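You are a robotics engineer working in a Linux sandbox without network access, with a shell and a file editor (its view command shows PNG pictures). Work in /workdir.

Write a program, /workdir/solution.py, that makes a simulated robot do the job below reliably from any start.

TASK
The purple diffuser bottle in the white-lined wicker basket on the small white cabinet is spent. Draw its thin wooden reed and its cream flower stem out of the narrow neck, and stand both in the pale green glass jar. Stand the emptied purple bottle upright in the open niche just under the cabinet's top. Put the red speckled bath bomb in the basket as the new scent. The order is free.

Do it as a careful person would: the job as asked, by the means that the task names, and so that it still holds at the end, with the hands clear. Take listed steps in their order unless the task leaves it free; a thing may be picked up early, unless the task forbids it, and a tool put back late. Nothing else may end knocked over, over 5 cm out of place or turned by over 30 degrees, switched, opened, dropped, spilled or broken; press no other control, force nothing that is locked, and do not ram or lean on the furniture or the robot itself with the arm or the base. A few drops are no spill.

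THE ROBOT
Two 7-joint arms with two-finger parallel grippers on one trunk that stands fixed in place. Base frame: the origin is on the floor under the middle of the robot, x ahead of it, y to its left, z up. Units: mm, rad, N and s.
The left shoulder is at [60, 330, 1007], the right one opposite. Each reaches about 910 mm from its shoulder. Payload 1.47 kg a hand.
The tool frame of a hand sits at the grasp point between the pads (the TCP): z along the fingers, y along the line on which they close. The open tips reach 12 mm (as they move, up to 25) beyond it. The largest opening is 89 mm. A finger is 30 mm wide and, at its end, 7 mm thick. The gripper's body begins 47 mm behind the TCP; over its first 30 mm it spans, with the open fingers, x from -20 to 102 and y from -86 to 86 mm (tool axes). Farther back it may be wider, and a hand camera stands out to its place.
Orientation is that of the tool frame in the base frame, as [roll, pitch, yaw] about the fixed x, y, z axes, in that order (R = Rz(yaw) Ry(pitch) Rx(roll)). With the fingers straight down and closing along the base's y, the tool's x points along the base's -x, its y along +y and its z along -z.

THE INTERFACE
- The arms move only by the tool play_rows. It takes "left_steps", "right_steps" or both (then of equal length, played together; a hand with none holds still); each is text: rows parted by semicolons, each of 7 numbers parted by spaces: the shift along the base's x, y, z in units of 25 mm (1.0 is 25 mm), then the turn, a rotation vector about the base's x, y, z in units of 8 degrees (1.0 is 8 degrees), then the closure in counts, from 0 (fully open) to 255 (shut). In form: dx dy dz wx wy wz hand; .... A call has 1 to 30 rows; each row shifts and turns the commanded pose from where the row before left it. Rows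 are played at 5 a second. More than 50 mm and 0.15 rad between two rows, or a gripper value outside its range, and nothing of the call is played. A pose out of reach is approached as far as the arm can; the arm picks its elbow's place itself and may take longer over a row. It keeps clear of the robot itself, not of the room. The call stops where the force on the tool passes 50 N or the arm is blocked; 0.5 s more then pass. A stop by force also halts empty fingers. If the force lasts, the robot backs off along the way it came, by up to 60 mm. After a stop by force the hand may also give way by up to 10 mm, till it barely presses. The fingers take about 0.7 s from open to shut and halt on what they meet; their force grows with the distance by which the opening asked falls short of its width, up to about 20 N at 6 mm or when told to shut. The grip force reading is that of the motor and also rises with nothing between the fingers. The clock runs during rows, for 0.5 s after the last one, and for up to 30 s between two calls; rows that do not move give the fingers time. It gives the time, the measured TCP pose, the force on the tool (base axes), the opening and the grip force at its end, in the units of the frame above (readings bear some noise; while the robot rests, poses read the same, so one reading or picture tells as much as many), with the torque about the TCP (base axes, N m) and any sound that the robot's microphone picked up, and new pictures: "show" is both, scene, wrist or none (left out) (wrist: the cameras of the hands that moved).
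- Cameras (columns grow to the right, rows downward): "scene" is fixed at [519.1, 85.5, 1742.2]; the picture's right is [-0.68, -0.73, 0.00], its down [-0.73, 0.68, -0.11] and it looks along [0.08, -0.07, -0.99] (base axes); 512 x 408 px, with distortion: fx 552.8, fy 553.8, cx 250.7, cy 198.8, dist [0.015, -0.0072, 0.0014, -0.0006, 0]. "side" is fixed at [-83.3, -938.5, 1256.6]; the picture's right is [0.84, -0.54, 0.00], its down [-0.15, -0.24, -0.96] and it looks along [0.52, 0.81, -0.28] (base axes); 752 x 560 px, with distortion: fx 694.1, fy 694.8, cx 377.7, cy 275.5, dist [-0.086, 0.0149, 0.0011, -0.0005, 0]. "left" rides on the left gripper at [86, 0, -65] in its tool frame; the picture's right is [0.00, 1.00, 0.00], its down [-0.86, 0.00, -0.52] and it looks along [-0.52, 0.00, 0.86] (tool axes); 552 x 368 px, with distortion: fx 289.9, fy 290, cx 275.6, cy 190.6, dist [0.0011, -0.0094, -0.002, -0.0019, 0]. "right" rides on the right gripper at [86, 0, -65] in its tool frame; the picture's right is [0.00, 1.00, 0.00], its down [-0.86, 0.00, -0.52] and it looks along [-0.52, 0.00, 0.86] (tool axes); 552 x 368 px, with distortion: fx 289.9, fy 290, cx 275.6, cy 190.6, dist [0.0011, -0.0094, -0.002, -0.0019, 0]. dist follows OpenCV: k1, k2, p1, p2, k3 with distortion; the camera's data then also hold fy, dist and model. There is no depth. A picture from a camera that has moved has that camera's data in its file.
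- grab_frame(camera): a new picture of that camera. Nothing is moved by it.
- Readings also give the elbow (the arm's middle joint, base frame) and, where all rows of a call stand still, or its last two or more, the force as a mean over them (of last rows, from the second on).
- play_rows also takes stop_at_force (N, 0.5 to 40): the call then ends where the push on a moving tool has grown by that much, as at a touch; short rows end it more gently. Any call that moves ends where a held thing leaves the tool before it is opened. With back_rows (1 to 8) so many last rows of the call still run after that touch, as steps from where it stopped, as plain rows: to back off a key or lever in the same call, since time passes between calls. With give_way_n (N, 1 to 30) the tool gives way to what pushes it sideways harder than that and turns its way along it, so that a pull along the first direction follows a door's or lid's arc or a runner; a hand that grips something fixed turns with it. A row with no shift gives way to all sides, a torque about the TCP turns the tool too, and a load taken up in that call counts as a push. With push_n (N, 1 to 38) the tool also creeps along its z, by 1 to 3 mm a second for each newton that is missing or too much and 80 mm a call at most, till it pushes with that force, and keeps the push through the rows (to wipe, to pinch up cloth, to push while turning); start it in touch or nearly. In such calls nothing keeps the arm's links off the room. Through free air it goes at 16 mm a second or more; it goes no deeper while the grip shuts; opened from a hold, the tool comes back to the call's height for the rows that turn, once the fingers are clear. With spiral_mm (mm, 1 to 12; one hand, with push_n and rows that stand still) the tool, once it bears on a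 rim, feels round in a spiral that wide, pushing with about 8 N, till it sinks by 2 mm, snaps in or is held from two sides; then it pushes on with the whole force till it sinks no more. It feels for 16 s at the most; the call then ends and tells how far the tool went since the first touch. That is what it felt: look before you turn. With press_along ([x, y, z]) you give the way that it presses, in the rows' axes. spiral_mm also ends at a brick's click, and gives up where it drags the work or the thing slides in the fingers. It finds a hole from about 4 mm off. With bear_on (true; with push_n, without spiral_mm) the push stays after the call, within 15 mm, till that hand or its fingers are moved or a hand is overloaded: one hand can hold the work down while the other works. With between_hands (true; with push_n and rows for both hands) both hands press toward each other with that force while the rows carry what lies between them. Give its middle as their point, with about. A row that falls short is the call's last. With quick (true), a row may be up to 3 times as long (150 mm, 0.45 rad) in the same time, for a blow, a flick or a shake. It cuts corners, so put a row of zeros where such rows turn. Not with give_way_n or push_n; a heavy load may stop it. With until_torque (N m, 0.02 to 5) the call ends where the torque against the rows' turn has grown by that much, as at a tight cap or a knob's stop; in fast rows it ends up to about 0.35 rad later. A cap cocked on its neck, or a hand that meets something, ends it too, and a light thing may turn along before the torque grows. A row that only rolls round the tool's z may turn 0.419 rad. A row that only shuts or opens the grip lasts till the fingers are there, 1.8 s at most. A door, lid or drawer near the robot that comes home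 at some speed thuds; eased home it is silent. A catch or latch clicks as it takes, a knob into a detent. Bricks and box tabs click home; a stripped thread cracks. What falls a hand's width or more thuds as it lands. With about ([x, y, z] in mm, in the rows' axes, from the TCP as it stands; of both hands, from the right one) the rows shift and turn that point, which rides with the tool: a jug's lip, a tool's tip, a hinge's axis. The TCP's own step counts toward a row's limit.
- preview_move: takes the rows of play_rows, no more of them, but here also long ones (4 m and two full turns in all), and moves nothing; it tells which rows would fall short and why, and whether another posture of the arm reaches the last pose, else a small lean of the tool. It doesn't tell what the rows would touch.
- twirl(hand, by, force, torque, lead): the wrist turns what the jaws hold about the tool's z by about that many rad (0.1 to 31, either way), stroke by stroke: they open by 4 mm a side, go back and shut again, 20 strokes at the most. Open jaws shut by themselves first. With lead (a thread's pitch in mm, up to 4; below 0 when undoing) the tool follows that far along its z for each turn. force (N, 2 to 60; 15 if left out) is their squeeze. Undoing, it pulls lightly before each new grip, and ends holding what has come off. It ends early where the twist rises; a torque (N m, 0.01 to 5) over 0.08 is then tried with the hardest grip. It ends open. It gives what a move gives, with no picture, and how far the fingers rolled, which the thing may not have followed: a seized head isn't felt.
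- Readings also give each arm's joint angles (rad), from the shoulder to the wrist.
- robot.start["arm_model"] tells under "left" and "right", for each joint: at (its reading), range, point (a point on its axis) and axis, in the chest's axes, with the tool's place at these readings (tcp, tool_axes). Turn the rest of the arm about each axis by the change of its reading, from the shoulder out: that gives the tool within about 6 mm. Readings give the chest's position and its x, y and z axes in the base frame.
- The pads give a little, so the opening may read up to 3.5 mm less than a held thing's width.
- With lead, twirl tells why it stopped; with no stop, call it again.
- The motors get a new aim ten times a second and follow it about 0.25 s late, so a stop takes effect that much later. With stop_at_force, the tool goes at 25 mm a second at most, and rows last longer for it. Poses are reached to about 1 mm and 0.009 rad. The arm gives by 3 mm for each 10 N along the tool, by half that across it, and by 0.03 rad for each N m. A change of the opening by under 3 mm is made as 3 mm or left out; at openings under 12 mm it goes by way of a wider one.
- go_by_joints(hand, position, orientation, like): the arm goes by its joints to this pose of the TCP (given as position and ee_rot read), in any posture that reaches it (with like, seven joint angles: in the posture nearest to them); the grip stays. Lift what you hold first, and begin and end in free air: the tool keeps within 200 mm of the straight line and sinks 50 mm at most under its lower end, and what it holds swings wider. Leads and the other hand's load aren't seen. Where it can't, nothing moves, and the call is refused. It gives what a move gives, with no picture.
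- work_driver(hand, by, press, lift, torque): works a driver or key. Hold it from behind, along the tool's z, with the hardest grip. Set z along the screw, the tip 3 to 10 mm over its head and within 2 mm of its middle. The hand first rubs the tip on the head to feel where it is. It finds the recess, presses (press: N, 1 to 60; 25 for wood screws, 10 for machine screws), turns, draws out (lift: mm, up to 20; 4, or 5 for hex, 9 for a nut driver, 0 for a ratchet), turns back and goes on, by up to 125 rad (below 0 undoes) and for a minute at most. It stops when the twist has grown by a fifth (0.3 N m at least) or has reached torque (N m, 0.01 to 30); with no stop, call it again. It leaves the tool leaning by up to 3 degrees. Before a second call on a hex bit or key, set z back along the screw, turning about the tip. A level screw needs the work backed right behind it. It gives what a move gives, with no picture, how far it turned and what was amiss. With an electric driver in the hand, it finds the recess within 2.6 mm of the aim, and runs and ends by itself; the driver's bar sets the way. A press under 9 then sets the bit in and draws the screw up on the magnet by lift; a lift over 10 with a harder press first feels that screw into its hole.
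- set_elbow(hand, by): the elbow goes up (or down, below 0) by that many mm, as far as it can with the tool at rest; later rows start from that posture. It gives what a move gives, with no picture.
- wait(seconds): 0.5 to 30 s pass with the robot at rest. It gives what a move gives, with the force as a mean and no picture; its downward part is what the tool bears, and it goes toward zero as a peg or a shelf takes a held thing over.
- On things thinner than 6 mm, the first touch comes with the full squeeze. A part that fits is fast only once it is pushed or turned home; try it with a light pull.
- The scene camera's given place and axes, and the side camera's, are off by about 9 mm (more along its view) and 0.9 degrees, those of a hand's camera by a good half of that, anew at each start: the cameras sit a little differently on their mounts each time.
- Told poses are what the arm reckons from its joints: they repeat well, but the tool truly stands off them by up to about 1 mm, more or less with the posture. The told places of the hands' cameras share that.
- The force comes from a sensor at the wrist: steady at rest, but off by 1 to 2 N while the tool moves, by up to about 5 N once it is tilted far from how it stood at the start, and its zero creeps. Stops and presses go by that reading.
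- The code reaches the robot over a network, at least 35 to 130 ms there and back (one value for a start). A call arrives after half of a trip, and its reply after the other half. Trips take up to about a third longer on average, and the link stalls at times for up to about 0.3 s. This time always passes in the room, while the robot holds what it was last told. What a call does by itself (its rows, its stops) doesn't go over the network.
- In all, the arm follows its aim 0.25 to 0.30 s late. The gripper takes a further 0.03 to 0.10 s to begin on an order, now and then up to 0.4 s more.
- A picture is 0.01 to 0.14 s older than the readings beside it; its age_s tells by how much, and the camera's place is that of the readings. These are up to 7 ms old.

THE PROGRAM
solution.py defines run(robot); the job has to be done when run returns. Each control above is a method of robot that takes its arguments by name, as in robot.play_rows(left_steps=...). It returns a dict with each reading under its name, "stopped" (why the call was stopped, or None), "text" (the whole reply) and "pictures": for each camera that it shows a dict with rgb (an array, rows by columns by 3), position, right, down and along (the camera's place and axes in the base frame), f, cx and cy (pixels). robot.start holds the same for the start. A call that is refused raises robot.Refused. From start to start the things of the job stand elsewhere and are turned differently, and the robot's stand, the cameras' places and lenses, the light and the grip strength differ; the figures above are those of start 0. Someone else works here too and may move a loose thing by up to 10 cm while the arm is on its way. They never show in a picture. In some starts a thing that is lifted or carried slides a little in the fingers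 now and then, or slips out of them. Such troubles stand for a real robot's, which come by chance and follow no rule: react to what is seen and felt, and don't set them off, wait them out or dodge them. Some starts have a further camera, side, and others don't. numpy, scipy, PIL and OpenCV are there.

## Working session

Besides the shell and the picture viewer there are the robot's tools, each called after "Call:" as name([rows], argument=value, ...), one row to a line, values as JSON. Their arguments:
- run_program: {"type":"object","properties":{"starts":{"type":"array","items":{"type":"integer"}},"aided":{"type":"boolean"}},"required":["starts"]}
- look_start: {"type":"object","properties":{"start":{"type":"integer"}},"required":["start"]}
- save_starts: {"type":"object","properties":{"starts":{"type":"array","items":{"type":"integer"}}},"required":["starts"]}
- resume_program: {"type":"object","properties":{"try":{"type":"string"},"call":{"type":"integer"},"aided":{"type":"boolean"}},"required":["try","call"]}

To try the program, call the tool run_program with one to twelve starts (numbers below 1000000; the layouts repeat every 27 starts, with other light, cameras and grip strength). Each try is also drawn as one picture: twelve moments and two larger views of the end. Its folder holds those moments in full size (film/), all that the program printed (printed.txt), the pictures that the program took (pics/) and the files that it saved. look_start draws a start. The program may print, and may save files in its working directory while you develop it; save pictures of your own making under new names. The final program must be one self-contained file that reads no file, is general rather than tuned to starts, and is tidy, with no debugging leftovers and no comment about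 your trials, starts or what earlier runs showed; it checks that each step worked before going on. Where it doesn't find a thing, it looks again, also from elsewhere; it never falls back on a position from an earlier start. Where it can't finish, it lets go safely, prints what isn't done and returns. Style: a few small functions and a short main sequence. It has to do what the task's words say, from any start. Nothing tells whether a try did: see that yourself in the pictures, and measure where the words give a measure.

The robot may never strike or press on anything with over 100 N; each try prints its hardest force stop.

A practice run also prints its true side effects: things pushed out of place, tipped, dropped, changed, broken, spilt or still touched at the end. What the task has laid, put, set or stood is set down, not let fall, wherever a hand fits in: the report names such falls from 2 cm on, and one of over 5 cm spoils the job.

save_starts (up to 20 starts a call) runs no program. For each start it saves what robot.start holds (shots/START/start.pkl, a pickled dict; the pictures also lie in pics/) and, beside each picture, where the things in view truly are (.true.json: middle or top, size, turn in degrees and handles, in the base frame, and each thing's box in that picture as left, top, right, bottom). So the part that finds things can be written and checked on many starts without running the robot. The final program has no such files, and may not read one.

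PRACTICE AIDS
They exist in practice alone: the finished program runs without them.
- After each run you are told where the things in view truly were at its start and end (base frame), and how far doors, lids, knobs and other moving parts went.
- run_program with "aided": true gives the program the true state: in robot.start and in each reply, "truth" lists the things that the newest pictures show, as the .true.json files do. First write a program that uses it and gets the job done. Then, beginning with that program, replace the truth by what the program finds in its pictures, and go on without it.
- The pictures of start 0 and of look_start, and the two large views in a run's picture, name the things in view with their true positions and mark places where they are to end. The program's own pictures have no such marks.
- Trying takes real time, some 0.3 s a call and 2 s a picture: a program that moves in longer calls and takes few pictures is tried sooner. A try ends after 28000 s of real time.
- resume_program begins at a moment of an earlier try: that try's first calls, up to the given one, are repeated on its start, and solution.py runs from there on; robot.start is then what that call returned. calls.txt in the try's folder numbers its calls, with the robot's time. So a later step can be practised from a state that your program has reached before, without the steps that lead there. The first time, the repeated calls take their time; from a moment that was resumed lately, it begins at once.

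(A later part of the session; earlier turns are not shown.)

```bash
cd /workdir; cat dev/d_jobs.py
```

```text
# ---------------------------------------------------------------- looking round

def lookout(hand, world):
    """The pose from which a hand overlooks the cabinet."""
    x, y = (720, 40) if world.cabinet is None else world.cabinet[:2]
    side = np.sign(SHOULDER[hand.name][1])
    return np.array([np.clip(x - 220, 430, 550), y - 40 + 200 * side, 1120]), aim(-22 * side, 30)


def make_way(hand, world):
    hand.travel(shifted(lookout(hand, world), [-10, SHOULDER[hand.name][1] / 4, 0]), obstacles(world))


def unfold(left, right, world):
    """Turns both hands to face the cabinet, and finds how their cameras sit."""
    shots = [(hand.robot.start['pictures'][hand.name], hand.pose) for hand in (left, right)]
    right.move((np.array([370., -220, 1170]), right.pose[1]))
    for hand, shot in zip((left, right), shots):
        hand.travel(lookout(hand, world), obstacles(world))
        hand.correction = camera_correction([shot, (hand.picture(), hand.pose)])


def survey(left, right, world):
    """Finds everything with both cameras, and looks again from elsewhere while something is missing."""
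    held = (left.thing, right.thing)
    for aside in ([0, 0, 0], [20, -60, 30], [40, 50, 60]):
        for hand in (left, right):
            hand.travel(shifted(lookout(hand, world), aside), obstacles(world))
            hand.grip(0 if hand.thing else FULL_OPEN)
        try:
            world.locate_all([left.look(), right.look()], held)
        except Trouble as trouble:
            print(trouble)
        if all(place or name in held for name, place in world.places.items()):
            return


def within_reach(hand, p, axes):
    """0 for poses in easy reach, and below 0 by as much as they are farther."""
    return np.minimum(REACH - stretch(hand.name, p, axes), 0)


# ---------------------------------------------------------------- the stems

def stem_grip(hand, name, foot, frame):
    """The pose in which to grip a stem that stands in the bottle: the reed near its top, the flower by its near petals."""
    tilt, yaw = tilt_to(frame[:, 2]), hand.heading(foot)
    if name == 'flower':
        yaw += np.clip((bearing(frame[:, 0]) - yaw + 90) % 180 - 90, -25, 25)
    axes = tilt @ aim(yaw, np.arange(35, 0, -5))
    if name == 'flower':
        p = np.tile(foot + frame @ (HEAD_MIDDLE - 2 * UP) - HEAD_R * tilt @ slant(yaw, 90), (len(axes), 1))
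    else:
        p = foot + 200 * frame[:, 2] - 8 * axes[..., 2]
    best = np.argmax(np.minimum(REACH - stretch(hand.name, p, axes), 15) - 30 * (axes[:, 2, 2] < -.65))
    return p[best], axes[best]


def fetch_stem(left, right, world, name):
    """Draws a stem out of the bottle with the left hand."""
    left.grip(44)
    grip = stem_grip(left, name, *world.poses[name])
    path = [shifted(grip, -90 * level(grip[1][:, 2], 0)), grip, shifted(grip, 140 * UP)]
    over_jar = level(world['jar'], path[-1][0][2]), aim(left.heading(world['jar']), 30)
    left.travel_to_any([([*path, over_jar], 1), (path, 0)], obstacles(world))
    views = [left.look(), right.look()]
    world.confirm('bottle', views)
    world.locate_stem(name, views)
    planned, grip = grip, stem_grip(left, name, world[name], world.poses[name][1])
    if world.places[name] != 'bottle' or not near(planned, grip, 20, .45):
        raise Trouble(f'the {name} is not where it was')
    left.way_out = [backed(grip, 40), left.pose]
    left.move(backed(grip, 40), grip, step=15.)
    left.take(name, world.take(name))
    upright = left.upright(bearing(grip[1][:, 2]))
    left.way_out = [left.carrying(world['bottle'] + rise * UP, upright) for rise in (16, 145)]
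    left.withdraw()


def leaning(hand, jar, x, rise, lean):
    """Poses with the held stem's foot above the jar's floor, from rows of the lean's azimuth, a yaw and a sidestep."""
    side = slant(x[..., 0] + 90, 90)
    foot = jar + x[..., 2:] * side - 16 * lean / 28 * slant(x[..., 0], 90) + (4 + rise) * UP
    return hand.carrying(foot, turn(side, lean) @ turn(UP, x[..., 1]) @ hand.upright(hand.heading(jar)))


def room_for_pick(hand, world, stems):
    """How much room each of many sets of points on a stem leaves for taking the bomb."""
    if world.places['bomb'] != 'top':
        return np.full(len(stems), np.inf)
    rooms = []
    for grip, out, room in plan_pick(hand, world, 'bottle'):
        swept = cKDTree(np.vstack([riding(hand_cloud(70), *shifted(grip, d * out)) for d in (0, 50, 100)]))
        rooms.append(np.minimum(swept.query(stems, distance_upper_bound=70)[0].min(1) / 3 - 4, room + 6))
    return np.max(rooms, 0)


def plan_leanings(hand, world):
    """Ways to stand the held stem in the jar, and their merits. The two stems are to lean side by side toward the
    robot, if the hand has room for that and the way to the bomb stays open."""
    x = np.stack(np.meshgrid(np.arange(-120, 121, 12), [0, -15, 15, 30], [0, -7, 7], indexing='ij'), -1).reshape(-1, 3).astype(float)
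    cost = abs(x) @ [1 / 18, 1 / 40, 1 / 7]
    x[:, 0] += bearing(-world['jar']) + {'flower': 20, 'reed': -30}[hand.thing]
    first, last, settled = (leaning(hand, world['jar'], x, rise, lean) for rise, lean in ((25, 0), (2, 28), (0, 35)))
    stem, others = riding(BODY[hand.thing], *hand.hold), obstacles(world, 'jar', 'cabinet')
    room = np.min([clearance(hand_cloud(60), *pose, obstacles(world) + hand.other.shapes()) for pose in (last, backed(last, 70))], 0)
    margins = np.minimum([room, clearance(stem[10:], *last, others), room_for_pick(hand.other, world, riding(stem, *settled))], 14)
    crossing = np.min([clearance(stem[:10], *pose, others) for pose in (first, last)], 0).clip(max=-6)
    merit = margins.min(0) + .3 * margins.mean(0) + .4 * crossing + within_reach(hand, *last) / 2 - cost
    order = np.argsort(-merit)
    order = order[np.sort(np.unique(x[order, 0], return_index=True)[1])][:10]
    return x[order], merit[order]


def put_stem(left, right, world, name):
    """Stands the held stem in the jar, while the right camera watches both."""
    def pose(x, rise, lean=0):
        return leaning(left, world['jar'], x, rise, lean)

    def watch():
        view = right.look()
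        world.confirm('jar', [view])
        find_held(left, [view], before)
    right.travel((level(world['jar'], 1020) - 230 * slant(58, 90), aim(35, 15)), obstacles(world))
    before = right.look()
    world.confirm('jar', [before])
    ways, merits = plan_leanings(left, world)
    paths = [[pose(x, 125), pose(x, 40), pose(x, 2, 28), backed(pose(x, 2, 28), 70)] for x in ways]
    x = ways[left.travel_to_any(zip(paths, merits), obstacles(world))]
    watch()
    left.way_out = [pose(x, 125)]
    left.move(pose(x, 95), step=15.)
    watch()
    left.move(pose(x, 87), step=15.)
    if left.feel(pose(x, 40), force=4.):
        raise Trouble(f'the {name} did not go into the jar')
    left.way_out.insert(0, left.pose)
    left.move(pose(x, 32, 14), pose(x, 24, 28), step=12., angle=.07)
    world.confirm('jar', [right.look()])
    left.feel(pose(x, 2, 28), force=3.)
    world.note(name, 'jar', left.held())
    left.way_out = [backed(left.pose, 70)]
    left.let_go(60)
    left.withdraw()


# ---------------------------------------------------------------- the bottle

def lip_grip(hand, world, *skip):
    """The pose in which to grip the bottle by its lip."""
    aside = np.array([0, 10, -10, 20, -20, 30, -30])
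    axes = aim(hand.heading(world['bottle']) + aside, 35)
    p = world['bottle'] + 97 * UP - 8 * axes[..., 2]
    room = np.min([clearance(hand_cloud(56), p - d * axes[..., 2], axes, obstacles(world, 'bottle', *skip)) for d in (0, 40, 80)], 0)
    best = np.argmax(np.minimum(room, 8) + within_reach(hand, p, axes) - abs(aside) / 20)
    return p[best], axes[best]


def fetch_bottle(left, right, world, name):
    """Lifts the empty bottle by its lip with the left hand."""
    if 'bottle' in world.places.values():
        raise Trouble('the bottle is not empty')
    left.grip(56)
    grip = lip_grip(left, world)
    left.travel(backed(grip, 100), obstacles(world), then=[grip, shifted(grip, 120 * UP)])
    grip = shifted(grip, world.confirm(name, [left.look()]))
    left.way_out = [left.pose]
    left.move(backed(grip, 60), grip, step=15.)
    left.take(name, world.take(name))
    left.way_out = [shifted(grip, 120 * UP)]
    left.withdraw()


def hand_over(giver, taker, world, giving, grip, onward):
    """Passes a thing from one hand to the other. It is offered in one pose and taken in another, if it sits as thought.
    If it can, the taker holds its arm so that it can go straight on through some further poses."""
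    path = [backed(grip, 130), grip]
    taker.travel_to_any([(path + onward, 2), (path, 0)], obstacles(world))
    giver.travel(giving, obstacles(world), then=[backed(giving, 90)])
    thought = giver.held()[0]
    find_held(giver, [taker.look()])
    grip = shifted(grip, giver.held()[0] - thought)
    taker.way_out = [taker.pose]
    taker.move(backed(grip, 60), grip, step=15.)
    opening = taker.asked
    taker.take(giver.thing, giver.held())
    taker.way_out, giver.way_out = [], [backed(giver.pose, 90)]
    giver.let_go(opening)
    giver.withdraw()
    make_way(giver, world)


def put_bottle(left, right, world, name):
    """Passes the bottle to the right hand, which takes it low and stands it in the niche."""
    cabinet, station = turn(UP, world.cabinet[2]), np.array([500., 0, 1020])
    spot, axes = level(world.cabinet, NICHE_Z) + cabinet @ [-45, -10, 0], cabinet @ aim(15, 22)
    end = backed((spot + 37 * UP, axes), 3)
    front, edge = (shifted(end, cabinet @ [x, 0, 40]) for x in (-115, -50))
    if left.thing:
        right.grip(70)
        hand_over(left, right, world, left.carrying(station, left.upright(-45)), backed((station + 37 * UP, aim(45, 22)), 3), [front, end])
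    right.travel(front, obstacles(world), then=[end])
    right.way_out = [edge, front]
    right.move(edge, step=20.)
    if not right.feel(shifted(end, 16 * UP), shifted(end, -14 * UP), force=4.):
        raise Trouble('the bottle met no floor in the niche')
    right.way_out = [backed(right.pose, 50), front]
    right.let_go(64.)
    right.withdraw()
    p, fit = find_body(name, [right.look()], spot, [25, 25, 0])
    world.note(name, 'niche' if fit > .2 else None, (p, UPRIGHT))


# ---------------------------------------------------------------- the bath bomb

def plan_bomb(hand, shapes, width, low, high, placing):
    """Grips on the bomb with their ways out and their room, the roomiest first. The fingers' yaw, pitch and roll and the
    way's angle to them are searched, and further numbers, which placing turns into the bomb's middle, its offset from
    the TCP and a cost."""
    cloud, yaw = hand_cloud(width), hand.heading(placing((np.array(low) + high) / 2)[0])

    def poses(x):
        axes, (middle, hold, cost) = aim(x[..., 0], x[..., 1], x[..., 2]), placing(x[..., 4:])
        out = (axes @ (slant(0, x[..., 3]) * [1, 1, -1])[..., None])[..., 0]
        return middle - (axes @ hold[..., None])[..., 0], axes, out, middle + 0 * out, cost

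    def score(x):
        p, axes, out, middle, cost = poses(x)
        s = np.minimum(within_reach(hand, p, axes), within_reach(hand, p + 90 * out, axes)) - 50
        ok = s == -50
        room = [clearance(cloud, p[ok] + d * out[ok], axes[ok], shapes) for d in (0, 20, 45, 80)]
        room += [gap((middle + d * out)[ok, None], shapes) - BOMB_R + 4 for d in (20, 45, 70, 100)]
        s[ok] = np.minimum(np.min(room, 0), 14) - (cost + .005 * abs(x[:, 2]))[ok]
        return s
    found = [search(score, [yaw - 40, 30, roll, -25, *low], [yaw + 40, 88, roll + 60, 25, *high], 200, 4) for roll in range(-120, 120, 60)]
    return [(poses(x)[:2], poses(x)[2], room) for x, room in sorted(found, key=lambda pair: -pair[1])]


def plan_pick(hand, world, *skip):
    return plan_bomb(hand, obstacles(world, 'bomb', *skip), 70, [4], [10], lambda x: (world['bomb'], x * UP, .4 * (x[..., 0] - 4)))


def plan_placing(left, right, world):
    """The hand that is to set the bomb down, which is the left one if the right has too little room, and its options."""
    shapes = obstacles(world, 'bomb')

    def plan(hand):
        def placing(x):
            middle = level(world.basket, BASKET_FLOOR_Z + BOMB_R) + x @ turn(UP, world.basket[2]).T
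            tight = np.maximum(BOMB_R + 5 - gap((middle + 15 * UP)[..., None, :], shapes), 0)
            return middle, hand.hold[0] if hand.thing == 'bomb' else 7 * UP, .3 * x[..., 2] + tight
        return hand, plan_bomb(hand, shapes, 66, [-45, -60, 0], [45, 60, 12], placing)
    first = plan(left if left.thing == 'bomb' else right)
    if first[0] is left or first[1][0][2] > 2:
        return first
    second = plan(left)
    return second if second[1][0][2] > first[1][0][2] + 2 else first


def approach_bomb(hand, world, options):
    """Goes to the way in of the best grip that has room and that the arm can get to."""
    paths = [([shifted(grip, 95 * out), grip], room) for grip, out, room in options if room > -3]
    return options[hand.travel_to_any(paths, obstacles(world))][:2]


def fetch_bomb(left, right, world, name):
    """Lifts the bomb with the right hand."""
    make_way(left, world)
    right.grip(70)
    grip, out = approach_bomb(right, world, plan_pick(right, world))
    grip = shifted(grip, world.confirm(name, [right.look()]))
    right.way_out = [shifted(grip, 95 * out)]
    right.move(shifted(grip, 60 * out), grip, step=12.)
    right.take(name, world.take(name))
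    right.withdraw()


def put_bomb(left, right, world, name):
    """Sets the held bomb down on the basket's floor."""
    hand, options = plan_placing(left, right, world)
    if not hand.thing:
        station = np.array([470., 0, 1080])
        left.grip(76)
        hand_over(right, left, world, right.carrying(station, aim(60, 25)), backed((station, aim(-60, 25, -90)), 7),
                  [shifted(options[0][0], 95 * options[0][1])])
    end, out = approach_bomb(hand, world, options)
    view = hand.other.look()
    world.confirm_basket([view])
    hand.way_out = [hand.pose]
    hand.move(shifted(end, 30 * out), step=15.)
    hand.feel(end, shifted(end, -15 * UP), force=4.)
    if hand.held()[0][2] > BASKET_FLOOR_Z + BOMB_R + 25:
        raise Trouble('the bomb did not get down into the basket')
    hand.way_out = [shifted(hand.pose, 95 * out)]
    hand.let_go(66)
    hand.withdraw()
    world.locate_body(name, [hand.look()])


# ---------------------------------------------------------------- the job

def set_aside(left, right, world):
    """Sets what is still held down on the freest part of the cabinet's top."""
    for hand in (left, right):
        if hand.thing:
            axes, cloud = hand.upright(hand.heading(level(world.cabinet, 0))), hand.cloud()
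            middle = level(world.cabinet, TOP_Z + 30 + BOMB_R * (hand.thing == 'bomb'))
            spot = search(lambda x: clearance(cloud, *hand.carrying(x, axes), obstacles(world, 'cabinet')),
                          middle - [60, 140, 0], middle + [60, 140, 0], 200, 2)[0]
            hand.travel(hand.carrying(spot, axes), obstacles(world))
            if hand.feel(hand.carrying(spot - 45 * UP, axes)):
                hand.way_out = [backed(hand.pose, 80)]
                hand.let_go(hand.width + 20)
                hand.withdraw()


def back_off(left, right, world):
    for hand in (left, right):
        hand.withdraw()
    for hand in (left, right):
        hand.travel(lookout(hand, world), obstacles(world))


def attempt(step, left, right, world, *more):
    """Does a step. If it fails, tells why and takes the hands back."""
    try:
        step(left, right, world, *more)
    except Trouble as trouble:
        print(trouble)
        if step is not back_off:
            attempt(back_off, left, right, world)


def transfer(left, right, world, name):
    """Takes a thing to its goal, from where it is or from the hand that holds it already."""
    fetch, put = {'bottle': (fetch_bottle, put_bottle), 'bomb': (fetch_bomb, put_bomb)}.get(name, (fetch_stem, put_stem))
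    if name not in (left.thing, right.thing):
        fetch(left, right, world, name)
    put(left, right, world, name)


def run(robot):
    left, right, world = Hand(robot, 'left'), Hand(robot, 'right'), World()
    left.other, right.other = right, left
    attempt(unfold, left, right, world)
    attempt(survey, left, right, world)
    for name in [*GOAL, *GOAL]:
        for _ in range(4):
            held = left.thing or right.thing
            if held == name or not held and world.basket is not None and world.places[name] not in (None, GOAL[name]):
                attempt(transfer, left, right, world, name)
                attempt(survey, left, right, world)
        attempt(set_aside, left, right, world)
    undone = [f'the {name} is not seen in the {goal}' for name, goal in GOAL.items() if world.places[name] != goal]
    print('Not done: ' + '; '.join(undone) if undone else 'All done.')
```

```bash
cd /workdir; cat dev/a_geom.py dev/b_rig.py
```

```text
"""Moves the reed and the flower to the jar, the bottle to the niche and the bath bomb to the basket."""
import cv2
import numpy as np
from scipy.spatial import cKDTree
from scipy.spatial.transform import Rotation as Rot

UP, UPRIGHT = np.array([0., 0., 1.]), np.eye(3)
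RANDOM = np.random.default_rng(0)

SHOULDER = {'left': np.array([60., 330., 1007.]), 'right': np.array([60., -330., 1007.])}
FULL_OPEN, REACH, LINK_R = 88.8, 641., 58.

# Sizes of the furniture and of the things, in mm. A thing's pose is the middle of its foot (of the bomb: its middle)
# and its axes, with z along it.
TOP_Z, NICHE_Z, CEILING_Z, BASKET_FLOOR_Z, RIM_Z, JAR_RIM_Z = 782., 560., 766., 787., 870., 857.
BOMB_R, HEAD_R, HEAD_MIDDLE = 29., 34., np.array([0., -5., 158.])
STEM_LENGTH = {'reed': 231., 'flower': 158.}
HELD_WIDTH = {'reed': (1.5, 6), 'flower': (4, 14), 'bottle': (22, 48), 'bomb': (52, 63)}
GOAL = {'flower': 'jar', 'reed': 'jar', 'bottle': 'niche', 'bomb': 'basket'}


class Trouble(Exception):
    """A step did not work."""


class Refusal(Trouble):
    """The robot refused a call, and nothing moved."""


# ---------------------------------------------------------------- geometry

def unit(v):
    return v / np.linalg.norm(v, axis=-1, keepdims=True)


def turn(axis, degrees):
    return Rot.from_rotvec(np.radians(degrees)[..., None] * axis).as_matrix()


def aim(yaw, pitch, roll=0.):
    """Tool axes for fingers that head along yaw and dip by pitch; at roll 0 the camera is on top."""
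    angles = np.stack(np.broadcast_arrays(yaw, pitch, roll), -1)
    return Rot.from_euler('ZYX', angles, degrees=True).as_matrix() @ [[0, 0, 1], [0, -1, 0], [1, 0, 0]]


def slant(azimuth, lean):
    """Unit vector that leans from the vertical toward an azimuth."""
    a, b = np.broadcast_arrays(np.radians(azimuth), np.radians(lean))
    return np.stack([np.cos(a) * np.sin(b), np.sin(a) * np.sin(b), np.cos(b)], -1)


def bearing(v):
    return np.degrees(np.arctan2(v[1], v[0]))


def tilt_to(along):
    """The least turn that takes the vertical to a direction."""
    return Rot.align_vectors([along], [UP])[0].as_matrix()


def riding(points, p, axes):
    """Where points that ride with a pose are, for one pose or many."""
    return points @ np.swapaxes(axes, -1, -2) + p[..., None, :]


def level(point, z):
    return np.array([point[0], point[1], z])


def search(score, low, high, first=600, rounds=6):
    """Maximises a batch score over a box by random search that narrows round the best points."""
    low, high = np.array(low, float), np.array(high, float)
    x = RANDOM.uniform(low, high, (first, len(low)))
    s = score(x)
    for i in range(rounds):
        best = np.argsort(-s)[:16]
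        near = np.repeat(x[best], 8, 0) + RANDOM.normal(size=(128, len(low))) * (high - low) * .1 * .6 ** i
        near = np.clip(near, low, high)
        x, s = np.vstack([x[best], near]), np.r_[s[best], score(near)]
    return x[s.argmax()], s.max()


# ---------------------------------------------------------------- clearance

def outside(q):
    return np.linalg.norm(np.maximum(q, 0), axis=-1) + np.minimum(q.max(-1), 0)


def box(frame, low, high, rounding=0.):
    """Signed distance to a box given in a frame (x, y, yaw)."""
    axes, low, high = turn(UP, frame[2]), np.array(low), np.array(high)
    middle = level(frame, 0) + axes @ (low + high) / 2
    return lambda p: outside(abs((p - middle) @ axes) - (high - low) / 2 + rounding) - rounding


def rod(a, b, radius):
    def distance(p):
        d = p - (a + b) / 2
        s = d @ unit(b - a)
        across = np.sqrt(np.maximum((d * d).sum(-1) - s * s, 0))
        return outside(np.stack([abs(s) - np.linalg.norm(b - a) / 2, across - radius], -1))
    return distance


def ball(middle, radius):
    return lambda p: np.linalg.norm(p - middle, axis=-1) - radius


def hollow(outer, inner):
    return lambda p: np.maximum(outer(p), -inner(p))


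# The robot's stand, and the space behind it.
TRUNK = [box([0, 0, 0], [-110, -450, 690], [110, 450, 745]), rod(0 * UP, 745 * UP, 80.), lambda p: p[..., 0] + 220,
         *[rod(level(shoulder, 745), level(shoulder, 890), 65.) for shoulder in SHOULDER.values()]]


def thing_shapes(name, p, axes):
    """The stems are made thick, so that they cannot pass between the points that stand for a hand."""
    if name == 'bomb':
        return [ball(p, BOMB_R + 1)]
    length, radius = {'tin': (28, 43), 'jar': (75, 30), 'bottle': (108, 22), 'reed': (238, 12), 'flower': (158, 12)}[name]
    head = [ball(p + axes @ HEAD_MIDDLE, HEAD_R)] if name == 'flower' else []
    return [rod(p, p + length * axes[:, 2], radius)] + head


def obstacles(world, *skip):
    """Signed distance functions of the room and of everything found in it, apart from the things named."""
    if world.basket is None:
        return [box([0, 0, 0], [250, -2000, 0], [2000, 2000, 900]), box([0, 0, 0], [500, -2000, 0], [2000, 2000, 1030]),
                box([0, 0, 0], [350, 470, 0], [2000, 2000, 1350]), lambda p: 690 - p[..., 0]]
    cabinet, basket = world.cabinet, world.basket
    shapes = {
        'room': [box(cabinet, [105, -2000, 0], [500, 2000, 2500]), box(cabinet, [-230, 470, 500], [200, 1000, 1350]),
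                 box(cabinet, [-340, -900, 620], [200, -290, 810], 60), box(cabinet, [-60, -800, 800], [105, -340, 1030])],
        'cabinet': [hollow(box(cabinet, [-105, -194, 0], [105, 194, TOP_Z]),
                           box(cabinet, [-200, -175, NICHE_Z], [98, 175, CEILING_Z])),
                    box(cabinet, [-120, -185, 0], [-100, 185, NICHE_Z])],
        'basket': [hollow(box(basket, [-86, -101, TOP_Z], [86, 101, RIM_Z]),
                          box(basket, [-77, -92, BASKET_FLOOR_Z], [77, 92, 1000]))],
        **{name: thing_shapes(name, *pose) for name, pose in world.poses.items()}}
    return [distance for name, parts in shapes.items() if name not in skip for distance in parts]


def skin(low, high, step):
    """Points on the faces of a box."""
    grid = np.meshgrid(*[np.linspace(a, b, int(np.ceil((b - a) / step)) + 1) for a, b in zip(low, high)])
    points = np.stack(grid, -1).reshape(-1, 3)
    return points[((points == low) | (points == high)).any(1)]


def hand_cloud(width):
    """Points on the gripper's outside, in tool axes, at an opening."""
    tip, knuckle_y, knuckle_z = (np.interp(width, [0, 36, 60, 89], v)
                                 for v in ([25, 25, 22, 13], [52, 69, 77, 87], [-42, -50, -57, -72]))
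    y = width / 2
    links = [np.linspace([14 * s, y + 16, tip - 42], [7 * s, knuckle_y, knuckle_z], 6) for s in (-1, 1)]
    finger = np.vstack([skin([-15, y + 1, tip - 13], [15, y + 7, tip], 10), skin([-15, y + 1, tip - 44], [15, y + 14, tip - 13], 16), *links])
    body = skin([-26, -50, -165], [26, 50, -47], 15)
    body[:, 0] *= np.interp(body[:, 2], [-150, -47], [1.45, 1])
    camera = np.vstack([skin([72, -15, -100], [108, 15, -65], 18), np.linspace([78, 0, -93], [36, 0, -126], 5)])
    return np.vstack([finger, finger * [1, -1, 1], body, camera,
                      skin([-62, -22, -127], [-35, 22, -85], 16), rings(*[(45, z) for z in range(-300, -170, 20)])[::2]])


def rings(*profile):
    """Points on a turned body, from pairs of radius and height."""
    return np.vstack([radius * slant(np.arange(0, 360, 12), 90) + height * UP for radius, height in profile])


BODY = {'jar': rings((27, 4), (29, 74)), 'bottle': rings((17, 3), (21, 56), (17, 99), (17, 107)),
        'bomb': rings(*[(30.5 * np.cos(a), 30.5 * np.sin(a)) for a in np.radians(np.arange(-77, 78, 22))]),
        'reed': np.linspace(0 * UP, 231 * UP, 24),
        'flower': np.vstack([np.linspace(0 * UP, 124 * UP, 13), HEAD_MIDDLE + HEAD_R * slant(0, np.arange(0, 360, 20))])}


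def gap(points, shapes):
    return np.min([distance(points).min(-1) for distance in shapes], 0)


def clearance(cloud, p, axes, shapes):
    """Least distance to the shapes from a cloud that rides with the tool, for each of many tool poses."""
    return gap(riding(cloud, p, axes), shapes)


def stretch(hand, p, axes):
    """How far the wrist has to be from the shoulder for each tool pose."""
    w = p - 247 * axes[..., 2] - SHOULDER[hand]
    s = (w * axes[..., 2]).sum(-1)
    return np.hypot(s, np.sqrt(np.maximum((w * w).sum(-1) - s * s, 0)) - 76)


# ---------------------------------------------------------------- arms and hands

def trace(poses, step, angle):
    """The straight lines through some poses, cut into pieces of at most step mm and angle rad."""
    path = [poses[0]]
    for a, b in zip(poses, poses[1:]):
        twist = Rot.from_matrix(b[1] @ a[1].T).as_rotvec()
        n = max(1, int(np.ceil(max(np.linalg.norm(b[0] - a[0]) / step, np.linalg.norm(twist) / angle))))
        path += [(a[0] + t * (b[0] - a[0]), Rot.from_rotvec(t * twist).as_matrix() @ a[1]) for t in np.arange(1, n + 1) / n]
    return path


def shifted(pose, by):
    return pose[0] + by, pose[1]


def backed(pose, by):
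    return pose[0] - by * pose[1][..., 2], pose[1]


def near(a, b, distance, angle):
    return len(trace([a, b], distance, angle)) == 2


class Arm:
    """Kinematics of one arm, for many postures at once."""

    def __init__(self, start, name):
        self.model = {key: np.array(value) for key, value in start['arm_model'][name].items()}
        self.chest = np.array(start['chest position'])
        self.low, self.high = self.model['range'].T
        self.high[5] = min(self.high[5], 2.5)

    def chain(self, q):
        """The TCP, the tool's axes, the Jacobian, and points along the middle of the links."""
        m, axes, origin, points, lines = self.model, np.tile(np.eye(3), (len(q), 1, 1)), self.chest, [], []
        for point, line, angle in zip(m['point'], unit(m['axis']), (q - m['at']).T):
            points.append(axes @ point + origin)
            lines.append(axes @ line)
            axes = axes @ turn(line, np.degrees(angle))
            origin = points[-1] - axes @ point
        p = axes @ m['tcp'] + origin
        jacobian = np.stack([np.c_[np.cross(line, p - point) / 300, line] for point, line in zip(points, lines)], 2)
        bend = points[4] + lines[4] * ((points[3] - points[4]) * lines[4]).sum(1, keepdims=True)
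        corners = [*points[1:4], bend, points[5]]
        links = [np.linspace(a, b, n, axis=1)[:, 1:] for a, b, n in zip(corners, corners[1:], (4, 2, 2, 6))]
        return p, axes @ m['tool_axes'].T, jacobian, np.concatenate(links, 1)

    def step(self, q, pose):
        """One step toward a pose with the least joint motion, as the robot takes it, and the distance that was left."""
        p, axes, jacobian, _ = self.chain(q)
        error = np.c_[(pose[0] - p) / 300, Rot.from_matrix(pose[1] @ axes.swapaxes(1, 2)).as_rotvec()]
        move = jacobian.swapaxes(1, 2) @ np.linalg.solve(jacobian @ jacobian.swapaxes(1, 2) + 2e-4 * np.eye(6), error[..., None])
        move = move[..., 0] / np.maximum(abs(move).max(1) / .5, 1)
        return np.clip(q + move, self.low, self.high), 300 * np.linalg.norm(error, axis=1)

    def solve(self, q, pose, steps):
        for _ in range(steps):
            q, left = self.step(q, pose)
        return q, left

    def comfort(self, q, path, shapes):
        """How well the arm follows a path from each posture: 0 if it meets a joint's limit, a singularity or an
        obstacle, 1 if it stays well away from all of them."""
        worst = np.ones(len(q))
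        for pose in path:
            q, left = self.solve(q, pose, 2)
            _, _, jacobian, links = self.chain(q)
            worst = np.min([worst, 2 - left / 4, np.minimum(q - self.low, self.high - q).min(1) / .3,
                            np.linalg.svd(jacobian, compute_uv=False)[:, -1] / .15, (gap(links, shapes) - LINK_R) / 50], 0)
        return worst

    def postures(self, now, path, shapes):
        """Unlike postures for the start of a path, the comfortable ones near the present posture first."""
        seeds = np.vstack([now + RANDOM.normal(size=(300, 7)) * np.linspace(0, 1, 300)[:, None],
                           RANDOM.uniform(self.low, self.high, (900, 7))])
        q, left = self.solve(np.clip(seeds, self.low, self.high), path[0], 20)
        q = q[(left < 1) & (self.comfort(q, path[:1], shapes) > .25)]
        if not len(q):
            return q
        comfort = self.comfort(q, path, shapes)
        sprawl = np.maximum(abs(q[:, 1]) - 1.1, 0)
        order = np.argsort(np.linalg.norm(q - now, axis=1) + 8 * np.maximum(.8 - comfort, 0) + 5 * sprawl)
        q = q[order[comfort[order] > .25]]
        return q[np.sort(np.unique((q / .7).round(), axis=0, return_index=True)[1])]

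    def detours(self, now, end):
        """Routes between two postures: straight, and by way of postures with the tool higher, farther back or aside."""
        yield np.array([now, end])
        q = np.linspace(now, end, 3)
        p, axes, _, _ = self.chain(q)
        for shift in ([0, 0, 60], -60 * axes[..., 2], [-60, 0, 0], [-70, 0, 70], [0, 0, 140], -130 * axes[..., 2],
                      [-140, 0, 0], [-140, 0, 140], [-30, 60, 60], [-30, -60, 60]):
            vias = self.solve(q, (p + shift, axes), 6)[0]
            yield from (np.array([now, *vias[chosen], end]) for chosen in ([1], [0, 2], [0, 1, 2]))


def between(route, step):
    """The straight lines through some postures, cut into pieces in which no joint turns by more than step."""
    pieces = [np.linspace(a, b, int(abs(b - a).max() / step) + 2)[1:] for a, b in zip(route, route[1:])]
    return np.vstack([route[0], *pieces])


class Hand:
    """One arm with its gripper and camera. A pose is a pair of the TCP and the tool's axes."""

    def __init__(self, robot, name):
        self.robot, self.name, self.reading = robot, name, robot.start
        self.arm, self.other = Arm(robot.start, name), None
        self.asked, self.correction = FULL_OPEN, np.zeros(3)
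        self.thing, self.hold, self.way_out = None, None, []

    def call(self, control, **arguments):
        """Works one of the robot's controls, makes sure that the load is still there, and tells why it stopped, if it did."""
        try:
            self.reading = control(**arguments)
        except self.robot.Refused as refusal:
            raise Refusal(f'the {self.name} arm refused: {refusal}')
        if self.thing and self.width < 1.5:
            lost, self.thing = self.thing, None
            raise Trouble(f'the {lost} slipped out of the {self.name} hand')
        return self.reading['stopped']

    def read(self, what):
        return np.array(self.reading[f'{self.name}_{what}'])

    @property
    def pose(self):
        return self.read('position'), Rot.from_euler('xyz', self.read('ee_rot')).as_matrix()

    @property
    def width(self):
        return float(self.read('grip_width'))

    def heading(self, point):
        return bearing(point - SHOULDER[self.name])

    def cloud(self):
        """Points on the gripper and on what it holds, in tool axes."""
        load = [riding(BODY[self.thing], *self.hold)] if self.thing else []
        return np.vstack([hand_cloud(max(self.width, self.asked)), *load])

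    def shapes(self):
        """The gripper, its camera and the arm, as obstacles to the other arm."""
        p, axes = self.pose
        links = self.arm.chain(self.read('joint angles')[None])[3][0]
        return [rod(p - 20 * axes[:, 2], p - 290 * axes[:, 2], 60.), ball(p + axes @ [90, 0, -85], 30.),
                lambda x: np.linalg.norm(x[..., None, :] - links, axis=-1).min(-1) - LINK_R]

    def picture(self):
        """A picture from the hand's camera. An overexposed one is taken anew, twice at most."""
        pictures = []
        while len(pictures) < 3 and all((picture['rgb'].min(2) > 240).mean() > .1 for picture in pictures):
            pictures.append(self.robot.grab_frame(camera=self.name)['pictures'][self.name])
        return min(pictures, key=lambda picture: picture['rgb'].mean())

    def look(self):
        return View(self.picture(), self.correction)

    def play(self, path, **options):
        """Plays a path as rows, and tells why it was stopped, if it was."""
        closure = round(255 * (1 - self.asked / FULL_OPEN))
        steps = [[*(b[0] - a[0]) / 25, *Rot.from_matrix(b[1] @ a[1].T).as_rotvec(degrees=True) / 8]
                 for a, b in zip(path, path[1:])]
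        rows = [' '.join(f'{value:.4f}' for value in step) + f' {closure}' for step in steps]
        for i in range(0, len(rows), 30):
            if self.call(self.robot.play_rows, **{self.name + '_steps': ';'.join(rows[i:i + 30])}, **options):
                return self.reading['stopped']

    def move(self, *poses, step=30., angle=.12):
        """Goes through the poses in straight lines, and has to arrive."""
        stopped = self.play(trace([self.pose, *poses], step, angle))
        if stopped or not near(self.pose, poses[-1], 6, .05):
            raise Trouble(f'the {self.name} hand did not arrive: {stopped or "it fell short"}')

    def feel(self, *poses, force=5.):
        """Creeps through the poses and tells whether it touched something on the way."""
        return bool(self.play(trace([self.pose, *poses], 4, .04), stop_at_force=force))

    def swing(self, posture, pose):
        """Goes a short way by the joints, or along the same curve by rows if the robot will not."""
        try:
            stopped = self.call(self.robot.go_by_joints, hand=self.name, position=pose[0].tolist(), like=posture.tolist(),
                                orientation=Rot.from_matrix(pose[1]).as_euler('xyz').tolist())
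        except Refusal:
            return self.move(*zip(*self.arm.chain(np.linspace(self.read('joint angles'), posture, 5)[1:-1])[:2]), pose)
        if stopped:
            raise Trouble(f'the {self.name} arm was stopped: {stopped}')

    def plan(self, path, shapes):
        """A route round the obstacles to a posture from which the arm can follow a path, or None."""
        shapes, now, cloud = shapes + self.other.shapes() + TRUNK, self.read('joint angles'), self.cloud()
        best, least = None, np.inf
        for end in self.arm.postures(now, trace(path, 25, .1), shapes)[:6]:
            for route in self.arm.detours(now, end):
                p, axes, _, links = self.arm.chain(between(route, .05))
                own = np.linalg.norm(riding(cloud[::20], p, axes)[:, :, None] - links[:, None, :7], axis=-1).min((1, 2))
                room = np.min([clearance(cloud, p, axes, shapes), gap(links, shapes) - LINK_R, own - LINK_R], 0)
                gone = np.cumsum(np.linalg.norm(np.diff(p, axis=0, prepend=p[:1]), axis=1))
                wanted = np.minimum(room[0] + gone / 4, room[-1] + (gone[-1] - gone) / 4).clip(max=30) - 5
                lack = (wanted - room).max()
                if lack < least and room.min() > min(room[0], room[-1], 7) - 4:
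                    best, least = route, lack
                if least <= 0:
                    return best
        return best

    def travel(self, goal, shapes, then=()):
        if then or not near(self.pose, goal, 5, .03):
            self.travel_to_any([([goal, *then], 0)], shapes)

    def travel_to_any(self, options, shapes):
        """Goes to the start of one of some paths, and tells which. They come with their merits, the highest first; a
        long swing counts against a path."""
        best, chosen = -np.inf, None
        for index, (path, merit) in enumerate(options):
            route = self.plan(path, shapes) if merit > best else None
            if route is not None:
                merit -= (2 if self.thing else .3) * max(abs(route[-1] - route[0]).max() - 2, 0)
                if merit > best:
                    best, chosen = merit, (index, path[0], between(route, .6)[1:])
        if chosen is None:
            raise Trouble(f'the {self.name} arm finds no way')
        index, goal, postures = chosen
        for posture, pose in zip(postures, [*zip(*self.arm.chain(postures)[:2])][:-1] + [goal]):
            self.swing(posture, pose)
        return index

    def grip(self, width):
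        if width != self.asked:
            self.asked = width
            self.play([self.pose] * 2)

    def take(self, name, pose):
        """Shuts the fingers on a thing that is at a pose."""
        opening = self.asked
        self.grip(0)
        if not HELD_WIDTH[name][0] < self.width < HELD_WIDTH[name][1]:
            self.grip(opening)
            raise Trouble(f'the {self.name} hand missed the {name}')
        p, axes = self.pose
        self.thing, self.hold = name, (axes.T @ (pose[0] - p), axes.T @ pose[1])

    def withdraw(self):
        """Leaves a tight place by the way noted for it."""
        poses, self.way_out = self.way_out, []
        if poses:
            self.move(*poses, step=15.)

    def let_go(self, width):
        self.thing = None
        self.grip(width)

    def held(self):
        """The pose of the held thing."""
        p, axes = self.pose
        return p + axes @ self.hold[0], axes @ self.hold[1]

    def carrying(self, place, axes):
        """The pose with these axes that has the held thing at a place."""
        return place - axes @ self.hold[0], axes

    def upright(self, yaw):
        """The axes with which the held thing stands upright and the fingers head along yaw."""
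        axes = tilt_to(self.held()[1][:, 2]).T @ self.pose[1]
        return turn(UP, yaw - bearing(axes[:, 2])) @ axes
```

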